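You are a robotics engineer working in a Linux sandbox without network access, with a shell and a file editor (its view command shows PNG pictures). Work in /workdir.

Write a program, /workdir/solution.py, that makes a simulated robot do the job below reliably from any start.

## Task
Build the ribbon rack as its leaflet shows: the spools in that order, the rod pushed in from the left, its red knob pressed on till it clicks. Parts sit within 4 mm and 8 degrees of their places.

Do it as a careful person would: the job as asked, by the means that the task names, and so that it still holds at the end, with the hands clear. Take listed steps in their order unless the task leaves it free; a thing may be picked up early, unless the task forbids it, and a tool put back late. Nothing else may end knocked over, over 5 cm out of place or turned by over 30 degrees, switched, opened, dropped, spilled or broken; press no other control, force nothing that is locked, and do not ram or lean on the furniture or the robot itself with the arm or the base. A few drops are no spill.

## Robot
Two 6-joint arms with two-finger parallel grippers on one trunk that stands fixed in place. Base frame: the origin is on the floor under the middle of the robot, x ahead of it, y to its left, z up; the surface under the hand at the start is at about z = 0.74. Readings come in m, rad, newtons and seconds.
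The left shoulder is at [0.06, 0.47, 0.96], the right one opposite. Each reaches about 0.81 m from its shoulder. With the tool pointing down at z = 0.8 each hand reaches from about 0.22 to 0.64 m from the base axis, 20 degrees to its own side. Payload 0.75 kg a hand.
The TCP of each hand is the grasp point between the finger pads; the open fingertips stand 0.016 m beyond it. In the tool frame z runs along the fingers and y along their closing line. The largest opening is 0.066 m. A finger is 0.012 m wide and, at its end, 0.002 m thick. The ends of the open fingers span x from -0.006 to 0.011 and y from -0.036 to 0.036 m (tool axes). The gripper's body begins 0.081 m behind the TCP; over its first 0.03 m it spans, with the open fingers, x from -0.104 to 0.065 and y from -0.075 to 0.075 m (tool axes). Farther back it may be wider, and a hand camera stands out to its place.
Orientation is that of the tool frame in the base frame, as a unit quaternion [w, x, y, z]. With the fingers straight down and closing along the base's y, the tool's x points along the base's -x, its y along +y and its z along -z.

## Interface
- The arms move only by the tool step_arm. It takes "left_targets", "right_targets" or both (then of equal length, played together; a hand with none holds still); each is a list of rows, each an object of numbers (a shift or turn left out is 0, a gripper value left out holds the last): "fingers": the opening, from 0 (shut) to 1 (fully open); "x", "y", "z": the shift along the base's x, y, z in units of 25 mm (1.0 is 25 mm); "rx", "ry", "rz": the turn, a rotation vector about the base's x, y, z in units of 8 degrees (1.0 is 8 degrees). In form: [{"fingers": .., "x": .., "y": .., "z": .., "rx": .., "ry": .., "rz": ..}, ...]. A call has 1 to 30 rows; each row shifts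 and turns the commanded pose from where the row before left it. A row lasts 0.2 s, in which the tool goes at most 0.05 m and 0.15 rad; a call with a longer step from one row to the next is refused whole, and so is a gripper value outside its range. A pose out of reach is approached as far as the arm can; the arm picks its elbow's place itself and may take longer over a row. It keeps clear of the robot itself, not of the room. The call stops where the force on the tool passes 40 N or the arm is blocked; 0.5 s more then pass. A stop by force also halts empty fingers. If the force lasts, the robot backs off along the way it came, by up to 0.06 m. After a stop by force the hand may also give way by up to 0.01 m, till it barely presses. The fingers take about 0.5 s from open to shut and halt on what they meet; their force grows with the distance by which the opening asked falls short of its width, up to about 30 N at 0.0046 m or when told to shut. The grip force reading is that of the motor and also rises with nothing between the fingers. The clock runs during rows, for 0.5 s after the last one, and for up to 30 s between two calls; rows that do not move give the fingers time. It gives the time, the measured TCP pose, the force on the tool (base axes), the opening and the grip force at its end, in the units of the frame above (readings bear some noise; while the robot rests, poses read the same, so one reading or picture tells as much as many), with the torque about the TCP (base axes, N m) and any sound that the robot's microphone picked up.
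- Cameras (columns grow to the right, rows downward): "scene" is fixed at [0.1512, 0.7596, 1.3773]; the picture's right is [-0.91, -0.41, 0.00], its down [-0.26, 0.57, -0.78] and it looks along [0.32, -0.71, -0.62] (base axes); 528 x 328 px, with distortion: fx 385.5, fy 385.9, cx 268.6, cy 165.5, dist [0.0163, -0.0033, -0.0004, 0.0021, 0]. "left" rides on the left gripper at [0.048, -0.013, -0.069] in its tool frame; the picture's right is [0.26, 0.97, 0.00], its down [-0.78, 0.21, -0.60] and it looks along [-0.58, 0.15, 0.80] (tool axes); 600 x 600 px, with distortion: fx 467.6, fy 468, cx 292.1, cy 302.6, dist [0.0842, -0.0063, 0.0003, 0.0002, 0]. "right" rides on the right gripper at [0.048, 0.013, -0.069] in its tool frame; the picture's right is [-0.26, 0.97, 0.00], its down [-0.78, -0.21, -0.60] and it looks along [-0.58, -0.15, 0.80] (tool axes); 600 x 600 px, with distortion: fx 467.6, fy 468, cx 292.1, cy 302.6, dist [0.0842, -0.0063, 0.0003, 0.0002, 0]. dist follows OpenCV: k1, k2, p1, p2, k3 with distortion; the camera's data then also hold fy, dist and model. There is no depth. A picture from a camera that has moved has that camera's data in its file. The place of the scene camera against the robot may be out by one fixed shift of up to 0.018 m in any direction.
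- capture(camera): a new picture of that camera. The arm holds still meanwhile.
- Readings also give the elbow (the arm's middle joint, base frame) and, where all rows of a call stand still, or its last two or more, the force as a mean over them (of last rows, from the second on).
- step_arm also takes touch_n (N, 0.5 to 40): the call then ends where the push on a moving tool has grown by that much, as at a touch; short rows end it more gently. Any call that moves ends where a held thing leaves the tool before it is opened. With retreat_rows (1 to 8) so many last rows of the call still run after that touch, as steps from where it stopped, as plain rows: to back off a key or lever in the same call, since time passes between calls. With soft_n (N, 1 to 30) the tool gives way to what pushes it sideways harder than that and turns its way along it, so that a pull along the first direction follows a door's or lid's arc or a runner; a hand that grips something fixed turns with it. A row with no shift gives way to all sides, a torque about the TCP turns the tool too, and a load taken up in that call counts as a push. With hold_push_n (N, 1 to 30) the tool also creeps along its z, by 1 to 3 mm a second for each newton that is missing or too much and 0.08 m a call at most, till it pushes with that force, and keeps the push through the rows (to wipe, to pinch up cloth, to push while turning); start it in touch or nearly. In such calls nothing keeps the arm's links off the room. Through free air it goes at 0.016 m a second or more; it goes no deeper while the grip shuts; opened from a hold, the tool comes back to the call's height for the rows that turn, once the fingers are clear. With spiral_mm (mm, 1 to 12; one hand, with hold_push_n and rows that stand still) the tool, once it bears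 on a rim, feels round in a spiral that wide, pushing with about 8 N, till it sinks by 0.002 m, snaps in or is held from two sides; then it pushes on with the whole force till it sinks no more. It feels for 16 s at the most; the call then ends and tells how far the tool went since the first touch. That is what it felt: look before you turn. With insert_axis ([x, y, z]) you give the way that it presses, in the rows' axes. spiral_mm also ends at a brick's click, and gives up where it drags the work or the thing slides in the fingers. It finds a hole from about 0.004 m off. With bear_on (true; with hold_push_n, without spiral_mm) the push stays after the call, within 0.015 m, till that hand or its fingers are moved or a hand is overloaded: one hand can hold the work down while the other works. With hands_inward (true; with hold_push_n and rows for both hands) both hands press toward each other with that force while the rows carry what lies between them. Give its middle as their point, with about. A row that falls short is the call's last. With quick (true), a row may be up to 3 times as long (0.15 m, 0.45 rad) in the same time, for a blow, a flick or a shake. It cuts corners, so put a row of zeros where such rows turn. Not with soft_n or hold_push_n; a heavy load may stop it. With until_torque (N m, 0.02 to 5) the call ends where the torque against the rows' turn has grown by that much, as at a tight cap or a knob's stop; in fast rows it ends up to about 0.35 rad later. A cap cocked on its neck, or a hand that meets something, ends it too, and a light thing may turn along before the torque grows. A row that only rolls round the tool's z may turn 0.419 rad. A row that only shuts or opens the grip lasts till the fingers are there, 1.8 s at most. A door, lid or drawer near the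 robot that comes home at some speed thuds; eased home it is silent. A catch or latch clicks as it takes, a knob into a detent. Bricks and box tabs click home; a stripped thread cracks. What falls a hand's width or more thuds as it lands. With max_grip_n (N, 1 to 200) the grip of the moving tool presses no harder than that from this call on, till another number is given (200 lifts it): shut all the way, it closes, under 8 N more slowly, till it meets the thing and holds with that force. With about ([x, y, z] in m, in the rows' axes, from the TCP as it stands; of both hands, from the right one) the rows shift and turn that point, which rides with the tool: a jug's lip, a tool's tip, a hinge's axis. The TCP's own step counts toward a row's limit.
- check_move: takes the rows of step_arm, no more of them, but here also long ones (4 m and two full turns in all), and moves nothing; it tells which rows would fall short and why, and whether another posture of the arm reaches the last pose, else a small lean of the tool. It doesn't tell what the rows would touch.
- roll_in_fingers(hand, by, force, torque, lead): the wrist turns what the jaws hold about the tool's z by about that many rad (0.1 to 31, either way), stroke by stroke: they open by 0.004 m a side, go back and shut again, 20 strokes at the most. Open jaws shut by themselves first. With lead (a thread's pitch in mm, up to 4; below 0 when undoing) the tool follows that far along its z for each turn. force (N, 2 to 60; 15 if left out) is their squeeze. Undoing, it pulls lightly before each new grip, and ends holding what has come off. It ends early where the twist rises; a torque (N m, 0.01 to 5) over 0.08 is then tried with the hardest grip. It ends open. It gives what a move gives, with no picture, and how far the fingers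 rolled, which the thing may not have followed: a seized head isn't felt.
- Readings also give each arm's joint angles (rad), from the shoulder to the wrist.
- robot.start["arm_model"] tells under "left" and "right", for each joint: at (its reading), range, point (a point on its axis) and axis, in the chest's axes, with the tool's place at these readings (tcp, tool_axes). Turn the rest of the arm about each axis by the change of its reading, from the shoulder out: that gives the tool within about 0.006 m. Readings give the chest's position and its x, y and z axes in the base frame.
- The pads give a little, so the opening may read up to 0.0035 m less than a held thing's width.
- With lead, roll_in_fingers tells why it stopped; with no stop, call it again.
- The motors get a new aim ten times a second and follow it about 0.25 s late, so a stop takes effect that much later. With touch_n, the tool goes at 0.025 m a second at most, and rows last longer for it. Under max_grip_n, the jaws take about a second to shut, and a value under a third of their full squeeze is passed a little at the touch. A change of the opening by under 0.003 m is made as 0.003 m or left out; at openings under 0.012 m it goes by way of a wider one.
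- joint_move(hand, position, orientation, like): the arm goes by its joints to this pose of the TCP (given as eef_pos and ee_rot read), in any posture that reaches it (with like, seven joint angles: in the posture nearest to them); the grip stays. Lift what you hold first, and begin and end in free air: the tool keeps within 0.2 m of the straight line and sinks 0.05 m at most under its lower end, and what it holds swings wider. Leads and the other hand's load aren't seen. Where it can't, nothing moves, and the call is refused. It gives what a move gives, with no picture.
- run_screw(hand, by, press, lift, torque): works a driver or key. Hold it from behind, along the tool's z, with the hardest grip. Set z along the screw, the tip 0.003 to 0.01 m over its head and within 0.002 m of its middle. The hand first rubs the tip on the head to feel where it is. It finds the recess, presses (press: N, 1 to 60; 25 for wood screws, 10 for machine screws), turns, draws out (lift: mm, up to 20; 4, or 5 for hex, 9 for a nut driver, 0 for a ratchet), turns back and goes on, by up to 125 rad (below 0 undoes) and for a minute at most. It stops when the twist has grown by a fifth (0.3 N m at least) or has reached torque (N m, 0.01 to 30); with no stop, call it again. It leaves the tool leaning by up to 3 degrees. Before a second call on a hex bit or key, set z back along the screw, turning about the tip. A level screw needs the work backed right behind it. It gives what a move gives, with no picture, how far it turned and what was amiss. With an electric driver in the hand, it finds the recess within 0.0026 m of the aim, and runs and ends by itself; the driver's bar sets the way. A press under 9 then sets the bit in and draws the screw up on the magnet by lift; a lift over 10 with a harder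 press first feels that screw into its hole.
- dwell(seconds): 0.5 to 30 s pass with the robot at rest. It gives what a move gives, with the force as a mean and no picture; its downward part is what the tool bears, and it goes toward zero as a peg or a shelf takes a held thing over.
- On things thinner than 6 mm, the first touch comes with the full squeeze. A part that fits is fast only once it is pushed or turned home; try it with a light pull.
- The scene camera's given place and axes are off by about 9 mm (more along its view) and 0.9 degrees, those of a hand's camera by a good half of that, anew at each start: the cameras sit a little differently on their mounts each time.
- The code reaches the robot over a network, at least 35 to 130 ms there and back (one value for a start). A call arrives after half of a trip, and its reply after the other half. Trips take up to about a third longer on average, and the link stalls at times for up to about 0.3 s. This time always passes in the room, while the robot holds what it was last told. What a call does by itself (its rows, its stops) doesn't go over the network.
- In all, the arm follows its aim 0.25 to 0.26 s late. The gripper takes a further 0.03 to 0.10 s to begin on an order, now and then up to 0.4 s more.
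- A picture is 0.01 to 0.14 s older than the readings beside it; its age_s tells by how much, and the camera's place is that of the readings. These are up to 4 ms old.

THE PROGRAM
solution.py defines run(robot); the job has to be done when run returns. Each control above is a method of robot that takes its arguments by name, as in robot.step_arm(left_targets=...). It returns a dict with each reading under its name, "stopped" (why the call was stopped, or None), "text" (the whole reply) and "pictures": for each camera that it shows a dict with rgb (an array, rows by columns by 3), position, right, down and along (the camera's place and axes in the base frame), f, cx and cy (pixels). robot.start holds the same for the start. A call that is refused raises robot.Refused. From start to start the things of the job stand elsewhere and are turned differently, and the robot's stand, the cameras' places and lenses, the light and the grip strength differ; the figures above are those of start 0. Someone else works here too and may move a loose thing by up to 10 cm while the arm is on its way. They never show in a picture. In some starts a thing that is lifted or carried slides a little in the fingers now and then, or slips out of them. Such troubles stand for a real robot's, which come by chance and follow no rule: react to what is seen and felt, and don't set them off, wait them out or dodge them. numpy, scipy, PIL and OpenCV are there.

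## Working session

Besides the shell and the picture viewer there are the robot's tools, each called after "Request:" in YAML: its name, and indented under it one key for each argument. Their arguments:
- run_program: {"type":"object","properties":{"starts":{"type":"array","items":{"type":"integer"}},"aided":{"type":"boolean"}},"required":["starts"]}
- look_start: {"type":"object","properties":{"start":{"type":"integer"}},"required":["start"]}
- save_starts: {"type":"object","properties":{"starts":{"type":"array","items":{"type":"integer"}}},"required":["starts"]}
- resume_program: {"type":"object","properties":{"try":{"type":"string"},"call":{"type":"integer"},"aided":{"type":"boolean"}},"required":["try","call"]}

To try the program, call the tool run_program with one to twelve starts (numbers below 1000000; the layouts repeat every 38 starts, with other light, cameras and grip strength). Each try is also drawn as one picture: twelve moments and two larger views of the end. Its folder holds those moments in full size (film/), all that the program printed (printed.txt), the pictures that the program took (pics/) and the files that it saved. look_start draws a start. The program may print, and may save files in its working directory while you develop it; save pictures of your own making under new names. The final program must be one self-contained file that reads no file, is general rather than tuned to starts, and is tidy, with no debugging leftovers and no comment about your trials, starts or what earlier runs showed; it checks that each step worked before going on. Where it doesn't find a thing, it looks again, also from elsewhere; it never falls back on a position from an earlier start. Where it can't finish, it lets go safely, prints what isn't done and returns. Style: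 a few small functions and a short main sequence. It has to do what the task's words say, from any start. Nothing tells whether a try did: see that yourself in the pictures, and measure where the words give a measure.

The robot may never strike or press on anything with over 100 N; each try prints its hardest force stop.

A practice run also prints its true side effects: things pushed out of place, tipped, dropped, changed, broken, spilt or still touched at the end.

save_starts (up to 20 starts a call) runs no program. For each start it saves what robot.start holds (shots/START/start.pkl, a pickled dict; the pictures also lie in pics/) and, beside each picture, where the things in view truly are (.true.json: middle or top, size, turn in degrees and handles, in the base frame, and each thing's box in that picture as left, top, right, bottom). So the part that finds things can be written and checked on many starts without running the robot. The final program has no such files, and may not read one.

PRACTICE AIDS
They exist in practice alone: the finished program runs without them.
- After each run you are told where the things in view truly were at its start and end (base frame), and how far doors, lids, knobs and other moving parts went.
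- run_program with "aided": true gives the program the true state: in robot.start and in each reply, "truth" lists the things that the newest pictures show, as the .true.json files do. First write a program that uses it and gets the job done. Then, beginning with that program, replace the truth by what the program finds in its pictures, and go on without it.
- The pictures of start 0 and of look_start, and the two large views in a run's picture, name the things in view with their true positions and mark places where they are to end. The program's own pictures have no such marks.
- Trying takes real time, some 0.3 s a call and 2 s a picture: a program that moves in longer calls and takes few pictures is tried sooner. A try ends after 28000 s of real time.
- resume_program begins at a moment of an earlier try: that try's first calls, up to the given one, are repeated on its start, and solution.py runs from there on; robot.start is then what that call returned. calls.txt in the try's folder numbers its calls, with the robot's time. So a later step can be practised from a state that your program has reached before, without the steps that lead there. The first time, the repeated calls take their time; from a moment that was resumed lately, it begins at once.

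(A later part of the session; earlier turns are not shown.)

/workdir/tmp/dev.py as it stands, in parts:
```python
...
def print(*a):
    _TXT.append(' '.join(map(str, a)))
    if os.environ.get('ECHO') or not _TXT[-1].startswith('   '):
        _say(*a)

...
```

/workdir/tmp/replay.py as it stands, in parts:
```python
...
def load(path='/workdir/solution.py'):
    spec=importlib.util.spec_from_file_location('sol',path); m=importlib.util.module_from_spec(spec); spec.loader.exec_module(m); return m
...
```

Request:
run_program:
  starts: [2]
  aided: true

```text
start 2: the program ran to its end; ended at 555 s after 362 calls; force stops 0; side effects: none; picture: runs/019_start2/film.png
truly, at the start (base frame, m): end plate middle [0.289, -0.129, 0.779], turned -77.0 degrees; end plate middle [0.299, -0.175, 0.779], turned -77.0 degrees; measuring bar middle [0.285, 0.011, 0.749], turned 122.0 degrees; ribbon spool middle [0.488, -0.135, 0.771], turned 179.0 degrees; ribbon spool middle [0.488, -0.063, 0.771], turned 179.0 degrees; ribbon spool middle [0.487, -0.171, 0.771], turned 179.0 degrees; ribbon spool middle [0.488, -0.099, 0.771], turned 179.0 degrees; ribbon rod middle [0.285, 0.347, 0.748], turned 96.0 degrees; rod knob middle [0.3, 0.196, 0.751], turned -169.0 degrees; slotted holder middle [0.312, -0.148, 0.75], turned -77.0 degrees; ribbon rack base middle [0.443, 0.095, 0.762], turned -90.0 degrees; card reel holder middle [0.488, -0.117, 0.751], turned -91.0 degrees; ribbon rack leaflet middle [0.671, 0.235, 0.873], turned -104.0 degrees; spool pin middle [0.335, 0.49, 0.781], turned 0.0 degrees; cone holder middle [0.445, 0.485, 0.76], turned 0.0 degrees; spool pin middle [0.335, 0.53, 0.781], turned 0.0 degrees
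truly, at the end (base frame, m): end plate middle [0.289, -0.129, 0.779], turned -77.0 degrees; end plate middle [0.299, -0.175, 0.779], turned -77.0 degrees; measuring bar middle [0.285, 0.011, 0.749], turned 122.0 degrees; ribbon spool middle [0.488, -0.135, 0.771], turned 179.0 degrees; ribbon spool middle [0.488, -0.063, 0.771], turned 179.0 degrees; ribbon spool middle [0.487, -0.171, 0.771], turned 179.0 degrees; ribbon spool middle [0.488, -0.099, 0.771], turned 179.0 degrees; ribbon rod middle [0.285, 0.347, 0.748], turned 96.0 degrees; rod knob middle [0.3, 0.196, 0.751], turned -169.0 degrees; card reel holder middle [0.488, -0.117, 0.751], turned -91.0 degrees; slotted holder middle [0.312, -0.148, 0.75], turned -77.0 degrees; spool pin middle [0.335, 0.49, 0.781], turned 0.0 degrees; spool pin middle [0.335, 0.53, 0.781], turned 0.0 degrees; ribbon rack base middle [0.443, 0.095, 0.762], turned -90.0 degrees; pin holder middle [0.335, 0.53, 0.751], turned -90.0 degrees; cone holder middle [0.445, 0.485, 0.76], turned 0.0 degrees
calls 363 clock 554.8 real 556 cpu 2
```

```bash
cd /workdir; python3 - <<'EOF'
import pickle,numpy as np,glob
np.set_printoptions(precision=1,suppress=True,linewidth=200)
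R=pickle.load(open(sorted(glob.glob('runs/019*'))[0]+'/rec.pkl','rb'))
for n in 'hijkl':
    e=np.array([r[2] for r in R if r[0]==n])*1e3; t=np.array([r[3] for r in R if r[0]==n])*1e3
    h=np.hypot(t[...,0],t[...,1])
    print(n,'horiz rms',np.sqrt((h**2).mean(0)),'z rms',np.sqrt((t[...,2]**2).mean(0)),'best so far<0.8',(np.minimum.accumulate(h,1)<0.8).mean(0)*100)
    print('   joint rms first',np.sqrt((e[:,0]**2).mean(0)),'mean',e[:,0].mean(0),'later',np.sqrt((e[:,2:]**2).mean((0,1))))
EOF
```

```text
h horiz rms [2.2 1.4 1.4 1.1 1.7] z rms [1.6 2.  1.4 1.5 1.4] best so far<0.8 [ 8.3 50.  66.7 75.  75. ]
   joint rms first [2.6 2.7 7.6 3.4 3.9 4.1] mean [ 0.1 -1.2  4.7  0.3 -0.3  1.5] later [1.2 2.6 3.4 3.6 5.9 7.8]
i horiz rms [2.6 1.2 1.4 1.1 1.5] z rms [2.5 1.4 1.2 1.1 1.1] best so far<0.8 [ 0.  41.7 41.7 66.7 75. ]
   joint rms first [2.7 2.8 6.2 4.4 4.9 4.6] mean [-1.3  1.8  4.4 -0.8  0.3  0.6] later [1.6 2.3 3.3 2.9 4.5 3.7]
j horiz rms [2.6 1.3 1.4 1.6 1.3] z rms [2.4 0.8 1.4 1.4 1. ] best so far<0.8 [ 0.  16.7 58.3 75.  83.3]
   joint rms first [2.8 3.2 7.8 3.4 6.2 5. ] mean [-0.5  1.2  5.  -0.3  0.8  0. ] later [1.6 2.5 3.6 3.  4.6 3.5]
k horiz rms [2.5 1.2 1.5 1.5 1.5] z rms [2.5 1.4 1.2 1.2 0.9] best so far<0.8 [ 0.  41.7 50.  50.  58.3]
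   joint rms first [3.  4.2 8.1 4.3 6.4 6.5] mean [-0.2  1.4  5.2  0.6  1.3  0.7] later [1.5 2.5 3.9 3.2 5.4 4.2]
l horiz rms [2.3 1.3 1.3 1.3 1.4] z rms [2.  1.6 1.  0.9 1.3] best so far<0.8 [ 0.  16.7 33.3 41.7 50. ]
   joint rms first [ 2.4  3.2 10.7  3.4  7.5  4. ] mean [-1.3 -1.5  8.9  0.5 -4.6 -1.1] later [1.7 2.  3.2 3.8 4.9 3.8]
```

```bash
cd /workdir; ls; ls src tmp runs; wc -l src/*.py; cat mk.sh; cat src/a_geometry.py src/b_kinds.py
```

```text
__pycache__
mk.sh
pics
runs
shots
solution.py
src
start0
tmp
runs:
002_start1
004_start1
005_start1
006_start8
007_start8
008_start12
008_start3
009_start8
010_start8
011_start12
011_start3
011_start7
011_start8
012_start4
013_start4
014_start4
015_start4
016_start4
017_start1
017_start2
017_start3
018_start2
019_start2

src:
a_geometry.py
b_kinds.py
c_vision.py
d_belief.py
e_arm.py
f_bench.py
g_plan.py
h_act.py

tmp:
_sol.py
a.png
armfit.py
b.png
base_cal.pkl
basefit.py
basefit2.py
chk.py
cl.py
cls.py
col.py
dev.py
dims.py
dims2.py
ed.py
f1.py
fingfit.py
fr.py
k2.py
kin.py
knob.png
lib.py
main_a.py
main_b.py
main_exp.py
main_k.py
main_r.py
main_survey.py
mont.py
ov.py
plate.png
platefit.py
replay.py
rod.png
rp
shapes.py
show.py
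spool.png
st.py
t1.py
t2.py
tab.py
vis.py
xlib.py
xlib2.py
zoom.py
  200 src/a_geometry.py
   89 src/b_kinds.py
  187 src/c_vision.py
   67 src/d_belief.py
  180 src/e_arm.py
  222 src/f_bench.py
   96 src/g_plan.py
   86 src/h_act.py
 1127 total
#!/bin/bash
# usage: mk.sh [extra main]  -> dev build
cd /workdir; cat src/*.py $1 tmp/dev.py > solution.py; python3 -m py_compile solution.py && wc -l solution.py
"""Builds the ribbon rack: end plates, measuring bar, spools, rod and knob.

The hand cameras find each part by its colour and outline. One Kalman filter holds the parts' poses
together with the errors of the arms' joints and camera mounts, so every picture also calibrates the
arm that took it. A part that no single hand can both fetch and fit is set down between the arms and
taken again. Lengths are in metres, but shapes and shifts are written in millimetres.
"""
from contextlib import suppress

import cv2
import numpy as np
from numpy.linalg import inv, norm
from scipy.linalg import block_diag
from scipy.spatial import ConvexHull
from scipy.spatial.transform import Rotation

MM = 0.001
DEG = np.pi / 180
TABLE = 0.74


class Trouble(Exception):
    """A step did not work out."""


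# ---------------------------------------------------------------- poses

def pose(position, rotation=np.eye(3)):
    T = np.zeros(np.broadcast_shapes(np.shape(position)[:-1], np.shape(rotation)[:-2]) + (4, 4))
    T[..., :3, :3], T[..., :3, 3], T[..., 3, 3] = rotation, position, 1
    return T


def shift(x=0, y=0, z=0):
    return pose(np.array([x, y, z]) * MM)


def spin(axis, angle):
    i = 'xyz'.index(axis)
    j, k = (i + 1) % 3, (i + 2) % 3
    R = np.zeros(np.shape(angle) + (3, 3))
    R[..., i, i] = 1
    R[..., j, j] = R[..., k, k] = np.cos(angle)
    R[..., k, j], R[..., j, k] = np.sin(angle), -np.sin(angle)
    return R


def turn(axis, degrees):
    return pose(np.zeros(3), spin(axis, np.asarray(degrees) * DEG))


def twist(step):
    return pose(step[..., :3], Rotation.from_rotvec(step[..., 3:]).as_matrix())


def between(A, B):
    """The shift and rotation vector that lead from A to B, in A's axes."""
    T = inv(A) @ B
    return np.r_[T[:3, 3], Rotation.from_matrix(T[:3, :3]).as_rotvec()]


def adjoint(T):
    R = T[:3, :3]
    return np.block([[R, np.cross(T[:3, 3], R.T).T], [np.zeros((3, 3)), R]])


def carry(T, points):
    return points @ np.swapaxes(T[..., :3, :3], -1, -2) + T[..., None, :3, 3]


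def unit(v):
    return v / (norm(v, axis=-1, keepdims=True) + 1e-12)


def dot(a, b):
    return np.sum(a * b, -1)


def doubt(T, frame, mm, degrees):
    """Covariance of pose T, from standard deviations along and about the axes of a frame."""
    A = adjoint(inv(T) @ frame) * np.r_[np.multiply(mm, [MM] * 3), np.multiply(degrees, [DEG] * 3)]
    return A @ A.T


# ---------------------------------------------------------------- shapes

class Shape:
    """Convex solids and printed loops, with sample points along all their edges."""

    def __init__(self, solids, loops=(), gap=2.0):
        self.solids = [np.array(corners, float) * MM for corners in solids]
        self.corners = np.concatenate(self.solids)
        self.planes, edges = [], []
        for corners in self.solids:
            hull = ConvexHull(corners)
            normals = hull.equations[:, :3]
            self.planes.append(np.unique(hull.equations.round(6), axis=0))
            edges += [(*corners[np.delete(hull.simplices[face], k)], normals[face], normals[other])
                      for (face, k), other in np.ndenumerate(hull.neighbors)
                      if other > face and normals[face] @ normals[other] < 0.9999]
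        for loop, normal in loops:
            loop = np.array(loop, float) * MM
            edges += [(a, b, normal, normal) for a, b in zip(loop, np.roll(loop, 1, 0))]
        samples = []
        for a, b, one, two in edges:
            count = max(1, round(norm(b - a) / (gap * MM)))
            samples += [(a + (b - a) * (i + 0.5) / count, unit(b - a), one, two) for i in range(count)]
        points, along, one, two = np.swapaxes(samples, 0, 1)
        bend = dot(one, two)[:, None]
        printed = bend[:, 0] > 0.99999
        seam = (self.holds(points + 2e-4 * (one - unit(two - bend * one)))
                | self.holds(points + 2e-4 * (two - unit(one - bend * two))))
        self.points, self.along, self.one, self.two, self.sharp = (
            x[printed | ~seam] for x in (points, along, one, two, printed | (bend[:, 0] < 0.8)))

    def holds(self, points, grow=0):
        return np.any([(points @ p[:, :3].T + p[:, 3]).max(1) < grow for p in self.planes], 0)

    def hides(self, eye, points, grow=-1e-4):
        hidden = np.zeros(len(points), bool)
        for planes in self.planes:
            a, b = (x @ planes[:, :3].T + planes[:, 3] - grow for x in (eye, points))
            cut = a / np.where(a == b, 1e-12, a - b)
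            hidden |= np.where(b < a, cut, 0).max(1, initial=0) < np.where(b >= a, cut, 1).min(1, initial=1)
        return hidden

    def seen_from(self, eye):
        """Indices of the samples on visible edges, and which of them lie on an outline."""
        ray = unit(eye - self.points)
        a, b = dot(ray, self.one), dot(ray, self.two)
        index = np.flatnonzero((a * b < 0) | (self.sharp & (a > 0.05) & (b > 0.05)))
        index = index[~self.hides(eye, self.points[index])]
        return index, (a * b < 0)[index]


def prism(profile, axis, low, high):
    return [np.insert(np.array(p, float), 'xyz'.index(axis), h) for h in (low, high) for p in profile]


def box(xs, ys, zs):
    return [(x, y, z) for x in xs for y in ys for z in zs]


def arc(centre, radius, first, last, count):
    angles = np.linspace(first, last, count) * DEG
    return list(np.c_[np.cos(angles), np.sin(angles)] * radius + centre)


def lathe(profile, sides, centre=(0, 0)):
    """A solid about the y axis, from (y, radius) pairs; it has a flat at the bottom."""
    half = 180 / sides
    return [(x, y, z) for y, radius in profile
            for x, z in arc(centre, radius / np.cos(half * DEG), half - 90, 270 - half, sides)]


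def circle(y, radius):
    return lathe([(y, radius)], 20), (0, np.sign(y), 0)


def base_shape():
    rim = [p for k, corner in enumerate([(50, 100), (-50, 100), (-50, -100), (50, -100)])
           for p in arc(corner, 8, 90 * k, 90 * k + 90, 5)]
    solids = [prism(rim, 'z', 2, 20)] + [lathe([(-72, 4), (72, 4)], 16, (x, 25)) for x in (-4, 28)]
    for y in range(-72, 73, 36):
        a, b = max(y - 7.4, -77), min(y + 7.4, 77)
        solids.append(box((-11, 35), (a, b), (20, 39)) + box((-9, 33), (a + 3, b - 3), [44]))
    slots = [([(x, side * y, 20) for x, y in [(-10.6, 78.5), (33.4, 78.5), (33.4, 91.2), (-10.6, 91.2)]], (0, 0, 1))
             for side in (-1, 1)]
    return Shape(solids, slots, gap=3)


def plate_shape():
    body = [(28, -31), (-28, -31)] + arc((16.5, 11.4), 11.5, 0, 90, 6) + arc((-16.5, 11.4), 11.5, 90, 180, 6)
    tab = [(-21, -31), (21, -31), (21, -45), (19, -47), (-19, -47), (-21, -45)]
    arm = [box((a, b), (-5, 5), (-31, top)) for a, b, top in [(-46.7, -28, -9.5), (-58.3, -46.7, -19.3),
                                                              (-65, -58.3, -9.5)]]
    return Shape([prism(p, 'y', -5, 5) for p in (body, tab)] + arm, [circle(y, 6.5) for y in (-5, 5)])


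def bar_shape():
    feet = [box((-5, 5), ys, (-9, -5)) for ys in [(-100, -91), (-79, 79), (91, 100)]]
    return Shape([box((-5, 5), (-100, 100), (-5, 9))] + feet)


def spool_shape():
    flanges = [lathe([(s * 10, 26.5), (s * 9, 26.5)], 48) for s in (-1, 1)]
    return Shape(flanges + [lathe([(-9, 25.5), (9, 25.5)], 48)], [circle(y, 13) for y in (-10, 10)], gap=3)


def octagon(half):
    return lathe([(-half, 9.6), (2 - half, 11), (half - 2, 11), (half, 9.6)], 8)


def finger_shape(opening, top=-70):
    """The two tapered fingers in the tool's frame, from their tips back to z = top."""
    k = (16 - top) / 50
    finger = np.array(box((-0.5, 9.8), (0, 1.3), [16])
                      + box((-0.5 - 17 * k, 9.8 + 10 * k), (4.7 * k, 1.3 + 21.9 * k), [top]))
    return Shape([(finger + (0, opening / MM / 2 + 0.1, 0)) * (1, side, 1) for side in (-1, 1)])


# ---------------------------------------------------------------- the kit

PAD = shift(4.6, 0, 12)    # where the fingers bear on a part, in the tool's frame


def grips(closing, width, centre=(0, 0, 0), back=0, angles=range(0, 360, 5), lean=0, sides=(0, 180), final=True):
    """Tool poses in a part's frame that close along one of its axes.

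    Angle 0 comes from above. Only a final grip may be used to fit the part into the rack.
    """
    frame = shift(*centre) @ turn('y', lean) @ {'x': turn('z', -90), 'y': np.eye(4), 'z': turn('x', 90)}[closing]
    return [(frame @ turn('z', side) @ turn('y', 180 - angle) @ shift(z=-back) @ inv(PAD), width * MM, final)
            for side in sides for angle in angles]


def leaning_grips(width, centres):
    """For long parts that lie so near the robot that an upright hand would not fit."""
    return [grip for centre in centres for lean in (-24, -12, 0, 12, 24)
            for grip in grips('x', width, centre, angles=(0, 10), lean=lean, final=False)]


class Kind:
    """What is known of a sort of part. Its axes are those of the rack: x ahead, y left, z up.

    rests: how it can lie on the table, the upright way first
    keeps: for each axis, whether it must point as in the rack (1), may be reversed (2) or is free (0)
    entry: from where it slides into its place, in mm
    tilt: the tool's best tilt for it, in degrees
    """

    def __init__(self, shape, rests, keeps=(1, 1, 1), holds=(), entry=(0, 0, 0), tilt=0, nest=None):
        self.shape, self.rests, self.keeps, self.tilt, self.nest = shape, rests, keeps, tilt, nest
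        self.entry = np.array(entry) * MM
        if holds:
            self.grips, self.widths, self.final = map(np.array, zip(*holds))
            change = self.grips[None] @ inv(self.grips)[:, None]
            alike = (self.misturn(change) < 0.01) & (norm(change[..., :3, 3], axis=-1) < 1e-4)
            self.unlike = np.where(alike, 0, np.inf)

    def misturn(self, T):
        """How far T turns the part, leaving out what its symmetry allows."""
        cosines = [(1 + 0 * T[..., i, i], T[..., i, i], abs(T[..., i, i]))[keep] for i, keep in enumerate(self.keeps)]
        return np.arccos(np.clip(np.min(cosines, 0), -1, 1))


def lying(height, axis='x', degrees=0):
    return shift(z=TABLE / MM + height) @ turn(axis, degrees)


TILTS = range(-25, 51, 5)
BASE = Kind(base_shape(), [lying(0)])
PLATE = Kind(plate_shape(), [lying(47), lying(5, 'x', 90), lying(5, 'x', -90)],
             holds=grips('y', 10, back=13) + grips('x', 56, (0, 0, 4), back=4, final=False),
             entry=(0, 0, 20), tilt=10, nest=Shape([box((-40, 40), (-23, 23), (-51, -31))]))
BAR = Kind(bar_shape(), [lying(9), lying(5, 'y', 90), lying(5, 'y', -90)], (0, 2, 1),
           grips('x', 10, (0, 0, 2), angles=TILTS) + leaning_grips(10, [(0, y, 3) for y in (-55, 0, 55)]),
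           entry=(0, 0, 18), tilt=15)
SPOOL = Kind(spool_shape(), [lying(26.5), lying(10, 'x', 90)], (0, 2, 0),
             grips('y', 20, back=17) + grips('x', 51, final=False),
             entry=(0, 0, 24), tilt=10, nest=Shape([box((-25, 25), (-19, 19), (-31, -9))]))
ROD = Kind(Shape([octagon(9), lathe([(-9, 3.6), (-198.5, 3.6), (-201, 1.8)], 12)]), [lying(11, 'x', 2)], (0, 1, 0),
           grips('x', 22, angles=range(15, 46, 5), sides=[0]) + leaning_grips(22, [(0, 0, 2)])
           + leaning_grips(7.2, [(0, y, 1.5) for y in (-60, -110)]),
           entry=(0, 200, 0), tilt=25)
KNOB = Kind(Shape([octagon(10)], gap=1), [lying(11), lying(10, 'x', 90), lying(10, 'x', -90)], (0, 1, 0),
            grips('x', 22, angles=range(15, 51, 5), sides=[180]) + leaning_grips(22, [(0, 0, 2)])
            + grips('x', 22, final=False),
            entry=(0, -20, 0), tilt=25)

# The leaflet's steps: name, kind, colour and place in the base's frame.
STEPS = [('left end plate', PLATE, 'white', shift(12, 85, 51)),
         ('right end plate', PLATE, 'white', shift(12, -85, 51)),
         ('measuring bar', BAR, 'brown', shift(-40.5, 0, 36.7)),
         ('pink spool', SPOOL, 'pink', shift(12, 54, 51)),
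         ('yellow spool', SPOOL, 'yellow', shift(12, 18, 51)),
         ('teal spool', SPOOL, 'teal', shift(12, -18, 51)),
         ('purple spool', SPOOL, 'purple', shift(12, -54, 51)),
         ('rod', ROD, 'brown', shift(12, 99, 51)),
         ('knob', KNOB, 'red', shift(12, -100, 51))]

# Mean and spread of log(red / green), log(green / blue) and log brightness, relative to the table top.
COLOURS = {'table': (0, 0, -0.1, 0.04, 0.05, 0.35), 'wood': (0.11, 0.11, -0.3, 0.04, 0.07, 0.3),
           'brown': (0.17, 0.02, -0.7, 0.07, 0.1, 0.25), 'white': (-0.09, -0.18, 0, 0.04, 0.06, 0.4),
           'black': (-0.08, -0.2, -1.1, 0.08, 0.08, 0.25), 'blue': (-0.28, -0.3, -0.15, 0.07, 0.07, 0.4),
           'teal': (-0.8, -0.23, -0.5, 0.2, 0.08, 0.4), 'purple': (0.2, -0.72, -0.5, 0.1, 0.16, 0.4),
           'pink': (0.34, -0.36, -0.15, 0.1, 0.09, 0.35), 'yellow': (0.07, 0.75, -0.3, 0.07, 0.25, 0.4),
           'red': (0.78, -0.17, -0.65, 0.18, 0.1, 0.35)}
```

```bash
cd /workdir; cat src/c_vision.py src/d_belief.py
```

```text
# ---------------------------------------------------------------- pictures

CELL = 0.0025
GRID = np.dstack(np.meshgrid(np.arange(0.15, 0.72, CELL), np.arange(-0.55, 0.65, CELL), indexing='ij'))


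def sample(image, pixels):
    values = cv2.remap(np.float32(image), np.float32(pixels).reshape(len(pixels), -1, 2), None, cv2.INTER_LINEAR)
    return values.reshape(pixels.shape[:-1] + image.shape[2:])


def classify(rgb, log):
    """The index in COLOURS of each pixel; the table top serves as the reference for light and colour cast."""
    tint = np.dstack([log[..., 0] - log[..., 1], log[..., 1] - log[..., 2], log.mean(2)])
    usual = np.array([0.16, 0.33, 5.0])
    table = (abs(tint - usual) < (0.09, 0.11, 0.6)).all(2) & (rgb[..., 0] < 250)
    tint -= np.median(np.r_[tint[table], [usual] * 1000], 0)
    clipped = (rgb > 250) & (True, True, False)
    costs = []
    for colour in np.float32(list(COLOURS.values())):
        off = (tint - colour[:3]) / colour[3:]
        off[clipped & (off < 0)] = 0
        costs.append(np.einsum('ijk,ijk->ij', off, off) + 2 * np.log(colour[3:].prod()))
    return np.argmin(costs, 0)


class View:
    """A hand camera's picture, undistorted and with its pixels sorted by colour."""

    def __init__(self, picture):
        self.focus = np.array([picture['f'], picture.get('fy', picture['f'])])
        self.centre = np.array([picture['cx'], picture['cy']])
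        lens = np.r_[np.c_[np.diag(self.focus), self.centre], [(0, 0, 1)]], np.array(picture.get('dist', [0.0] * 5))
        self.rgb = cv2.undistort(picture['rgb'], *lens)
        filled = cv2.undistort(np.ones(self.rgb.shape[:2], np.float32), *lens)
        self.valid = cv2.erode(filled, np.ones((7, 7)), borderValue=0) > 0.99
        self.log = np.log(cv2.GaussianBlur(np.float32(self.rgb), (0, 0), 0.8) + 12)
        self.classes = classify(self.rgb, self.log)

    def pixels(self, points):
        return points[..., :2] / np.maximum(points[..., 2:], 1e-3) * self.focus + self.centre

    def rays(self, pixels):
        return np.c_[(pixels - self.centre) / self.focus, np.ones(len(pixels))]

    def shows(self, colour):
        return self.valid & (self.classes == list(COLOURS).index(colour))

    def mask(self, colour):
        """1 where the colour shows, -1 where another does, 0 on fingers, in deep shade, on gloss and outside."""
        unclear = ~self.valid | self.shows('black') | self.shows('white') & (colour == 'brown')
        return np.float32(np.where(self.shows(colour), 1, unclear - 1.0))

    def from_above(self, image, camera, z):
        """An image of this view, laid on the GRID at height z."""
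        return sample(image, self.pixels(carry(inv(camera), np.insert(GRID, 2, z, 2))))


def paint(image, outlines, value=1):
    for points in outlines:
        cv2.fillConvexPoly(image, cv2.convexHull(np.int32(np.clip(points, -9000, 9000) * 16)), value, shift=4)
    return image


class Edges:
    """The visible edge samples of a shape whose pose in the camera's frame is T."""

    def __init__(self, view, shape, T, screens):
        eye = inv(T)[:3, 3]
        index, outline = shape.seen_from(eye)
        points = carry(T, shape.points[index])
        keep = (points[:, 2] > 0.02) & (sample(view.valid, view.pixels(points)) > 0.99)
        for screen, S in screens:
            keep[keep] = ~screen.hides(inv(S)[:3, 3], carry(inv(S), points[keep]), grow=1.2 * MM)
        self.view, self.share, self.count = view, keep.mean(), keep.sum()
        index, points, self.outline = index[keep], points[keep], outline[keep]
        self.pixels = view.pixels(points)
        self.along, outward = (view.pixels(points + 1e-4 * way[index] @ T[:3, :3].T) - self.pixels
                               for way in (shape.along, shape.one + shape.two))
        self.along = unit(self.along)
        self.across = self.along[:, ::-1] * (1, -1)
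        self.across[dot(self.across, outward) < 0] *= -1
        self.rim = self.outline & ~shape.hides(eye, carry(inv(T), view.rays(self.pixels + 3 * self.across)))
        self.zoom = np.maximum(1, 0.14 / points[:, 2])
        scaled = self.across * view.focus / points[:, 2:]
        pull = np.c_[scaled, -dot(scaled, points[:, :2]) / points[:, 2]] @ T[:3, :3]
        self.slopes = np.c_[pull, np.cross(shape.points[index], pull), self.outline]

    def profile(self, image, steps, aside=0):
        return sample(image, (self.pixels + aside * self.along)[:, None] + steps[..., None] * self.across[:, None])

    def by_colour(self, mask, reach):
        """Offsets in pixels to the nearest border of the mask, and their weights."""
        steps = np.linspace(-3, 3, 49)
        width = min(6, max(2, round(40 / reach)))
        sums = np.pad(self.profile(mask, steps * reach), [(0, 0), (width + 1, width)], 'edge').cumsum(1) / width
        inside = sums[:, width:-width - 1] - sums[:, :-2 * width - 1]
        outside = sums[:, 2 * width + 1:] - sums[:, width + 1:-width]
        border = np.minimum(inside, -outside)
        best = ((border + 0.3 * (inside - outside)) * np.exp(-steps ** 2 / 8)).argmax(1)
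        return steps[best] * reach, np.clip(border[np.arange(self.count), best] * 1.5 - 0.2, 0, 1) * self.rim

    def by_contrast(self, reach):
        """Offsets in pixels to the nearest clear step in brightness or hue, and their weights."""
        grid = np.linspace(-3, 3, 25)
        steps = grid * reach * self.zoom[:, None]
        step = sum(side * self.profile(self.view.log, steps + side, aside)
                   for side in (-1, 1) for aside in (-1.5, 0, 1.5)) / 3
        strength = np.sqrt(dot(step, step) + 24 * step.var(-1))
        before, here, after = strength[:, :-2], strength[:, 1:-1], strength[:, 2:]
        peaks = (here > before) & (here >= after)
        best = (peaks * np.minimum(here, 0.6 * here ** 0.5) * np.exp(-grid[1:-1] ** 2 / 4.5)).argmax(1)
        before, here, after, peak, offset = (x[np.arange(self.count), best]
                                             for x in (before, here, after, peaks, steps[:, 1:]))
        offset += np.clip((after - before) / np.maximum(2 * here - before - after, 1e-6), -1, 1) * reach * self.zoom / 8
        return offset, np.clip((here - 0.06) / 0.2, 0, 1) * peak


class Fit:
    """A shape's pose in a view, refined from a guess with a given covariance.

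    match tells how much of the visible outline the picture bears out, detail how much of all visible edges,
    apart how much of the outline stands against another colour, and share how much of the shape is in view.
    """

    def __init__(self, view, shape, colour, guess, spread, screens=()):
        self.pose, self.match, self.detail, self.apart, self.share = guess, 0, 0, 0, 0
        mask, prior = view.mask(colour), inv(block_diag(spread, 0.6 ** 2))
        start = None
        for reach in (30, 30, 22, 15, 15, 10, 7, 5, 3, 2, 1.5, 1, 1):
            if start is not None and reach > start:
                continue
            edges = Edges(view, shape, self.pose, screens)
            if edges.rim.sum() < 12:
                return
            if start is None:
                start = max(3, 2 * np.sqrt(dot(edges.slopes[:, :6] @ spread, edges.slopes[:, :6]).mean()))
                if reach > start:
                    continue
            offsets, weights = edges.by_colour(mask, reach) if reach > 3 else edges.by_contrast(reach)
            scale = reach * (1 if reach > 3 else edges.zoom)
            gone, step = np.r_[between(guess, self.pose), 0], np.zeros(7)
            for slack in (1.5, 0.6, 0.6, 0.6):
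                weight = weights / (1 + ((offsets - edges.slopes @ step) / (slack * scale)) ** 2) / (2 * scale) ** 2
                covariance = inv(edges.slopes.T * weight @ edges.slopes + prior)
                step = covariance @ (edges.slopes.T * weight @ offsets - prior @ gone)
            self.pose = self.pose @ twist(step[:6])
        on_edge = (abs(offsets - edges.slopes @ step) < 1.3 * scale) & (weights > 0.1)
        inside = edges.profile(mask, np.array([-4.0, -3.0])).max(1)[edges.rim]
        self.match = (on_edge[edges.rim] & (inside >= 0)).mean() * min(1, 3 * (inside > 0).mean())
        self.detail, self.share = on_edge.mean(), edges.share
        self.apart = (edges.profile(mask, np.array([4.0]))[edges.rim] <= 0).mean()
        self.spread = covariance[:6, :6]


def candidates(view, camera, kind, colour, rest):
    """Poses on the table at which a part's silhouette fills a patch of its colour, the best first."""
    eye, level = camera[:3, 3], rest[2, 3]
    half, tile = int(1.2 * norm(kind.shape.corners, axis=1).max() / CELL) + 12, 40
    above = view.from_above(view.mask(colour), camera, level)
    on_table = cv2.blur(view.from_above(view.shows('table'), camera, level), (40, 40)) > 0.1
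    on_table[GRID[..., 0] > 0.635] = False
    padded, found = np.pad(above, half), []
    for corner in np.mgrid[:above.shape[0]:tile, :above.shape[1]:tile].reshape(2, -1).T:
        cells = np.s_[corner[0]:corner[0] + tile, corner[1]:corner[1] + tile]
        if (on_table[cells] & (above[cells] > 0)).sum() < 12:
            continue
        centre = GRID[0, 0] + (corner + tile / 2) * CELL
        for yaw in range(0, 360, 4 if half > 55 else 15):
            T = pose(np.r_[centre, 0]) @ turn('z', yaw) @ rest
            rays = [carry(T, solid) - eye for solid in kind.shape.solids]
            shadows = [((p * (level - eye[2]) / p[:, 2:] + eye)[:, :2] - centre)[:, ::-1] / CELL + half for p in rays]
            inside = paint(np.zeros((2 * half + 1,) * 2, np.float32), shadows)
            ring = cv2.dilate(inside, np.ones((7, 7))) - inside
            patch = padded[corner[0]:, corner[1]:][:tile + 2 * half, :tile + 2 * half]
            scores = cv2.matchTemplate(patch, inside / inside.sum() - ring / max(1, ring.sum()), cv2.TM_CCORR)
            scores *= on_table[cells]
            T[:2, 3] = GRID[cells].reshape(-1, 2)[scores.argmax()]
            if scores.max() > 0.8:
                found.append((scores.max(), T))
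    distinct = []
    for _, T in sorted(found, key=lambda item: -item[0]):
        if all(norm((T - other)[:3, 3]) > 0.03 or kind.misturn(inv(T) @ other) > 40 * DEG for other in distinct):
            distinct.append(T)
    return distinct[:8]


# ---------------------------------------------------------------- what is believed

class Belief:
    """An error-state Kalman filter over frames, each with six unknowns."""

    def __init__(self, count):
        self.frames, self.spread = [], np.zeros((6 * count, 6 * count))

    def enrol(self, frame):
        self.frames.append(frame)
        return slice(6 * len(self.frames) - 6, 6 * len(self.frames))

    def update(self, slopes, prior, step, posterior):
        """Takes in that a pose with these slopes and this prior was found a step away."""
        gain = self.spread @ slopes.T @ inv(prior)
        self.spread -= gain @ (prior - posterior) @ gain.T
        self.spread = (self.spread + self.spread.T) / 2
        for frame in self.frames:
            frame.correct(gain[frame.block] @ step)


class Frame:
    """An uncertain pose that rides on a parent frame, or lies in the room if it has none."""

    def __init__(self, belief, parent=None, local=None):
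        self.belief, self.block, self.parent, self.local = belief, belief.enrol(self), parent, local

    def correct(self, step):
        if self.local is not None:
            self.local = self.local @ twist(step)

    @property
    def pose(self):
        return self.parent.pose @ self.local if self.parent else self.local

    def slopes(self):
        """How the pose changes, in its own axes, with the filter's unknowns."""
        own = np.eye(len(self.belief.spread))[self.block]
        return own + adjoint(inv(self.local)) @ self.parent.slopes() if self.parent else own

    def seen_by(self, other):
        if other is None:
            return self.pose, self.slopes()
        T = inv(other.pose) @ self.pose
        return T, self.slopes() - adjoint(inv(T)) @ other.slopes()

    def loosen(self, spread):
        self.belief.spread[self.block, self.block] += spread

    def reset(self, parent, local, spread):
        self.parent, self.local = parent, local
        self.belief.spread[self.block] = self.belief.spread[:, self.block] = 0
        self.loosen(spread)

    def attach(self, parent):
        change = np.eye(len(self.belief.spread))
        self.local, change[self.block] = self.seen_by(parent)
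        self.parent, self.belief.spread = parent, change @ self.belief.spread @ change.T

    def tie(self, other, T, spread):
        """Takes in that this frame lies at T in another one, to within a covariance."""
        now, slopes = self.seen_by(other)
        prior = slopes @ self.belief.spread @ slopes.T + 1e-12 * np.eye(6)
        gain = prior @ inv(prior + spread)
        self.belief.update(slopes, prior, gain @ between(now, T), prior - gain @ prior)
```

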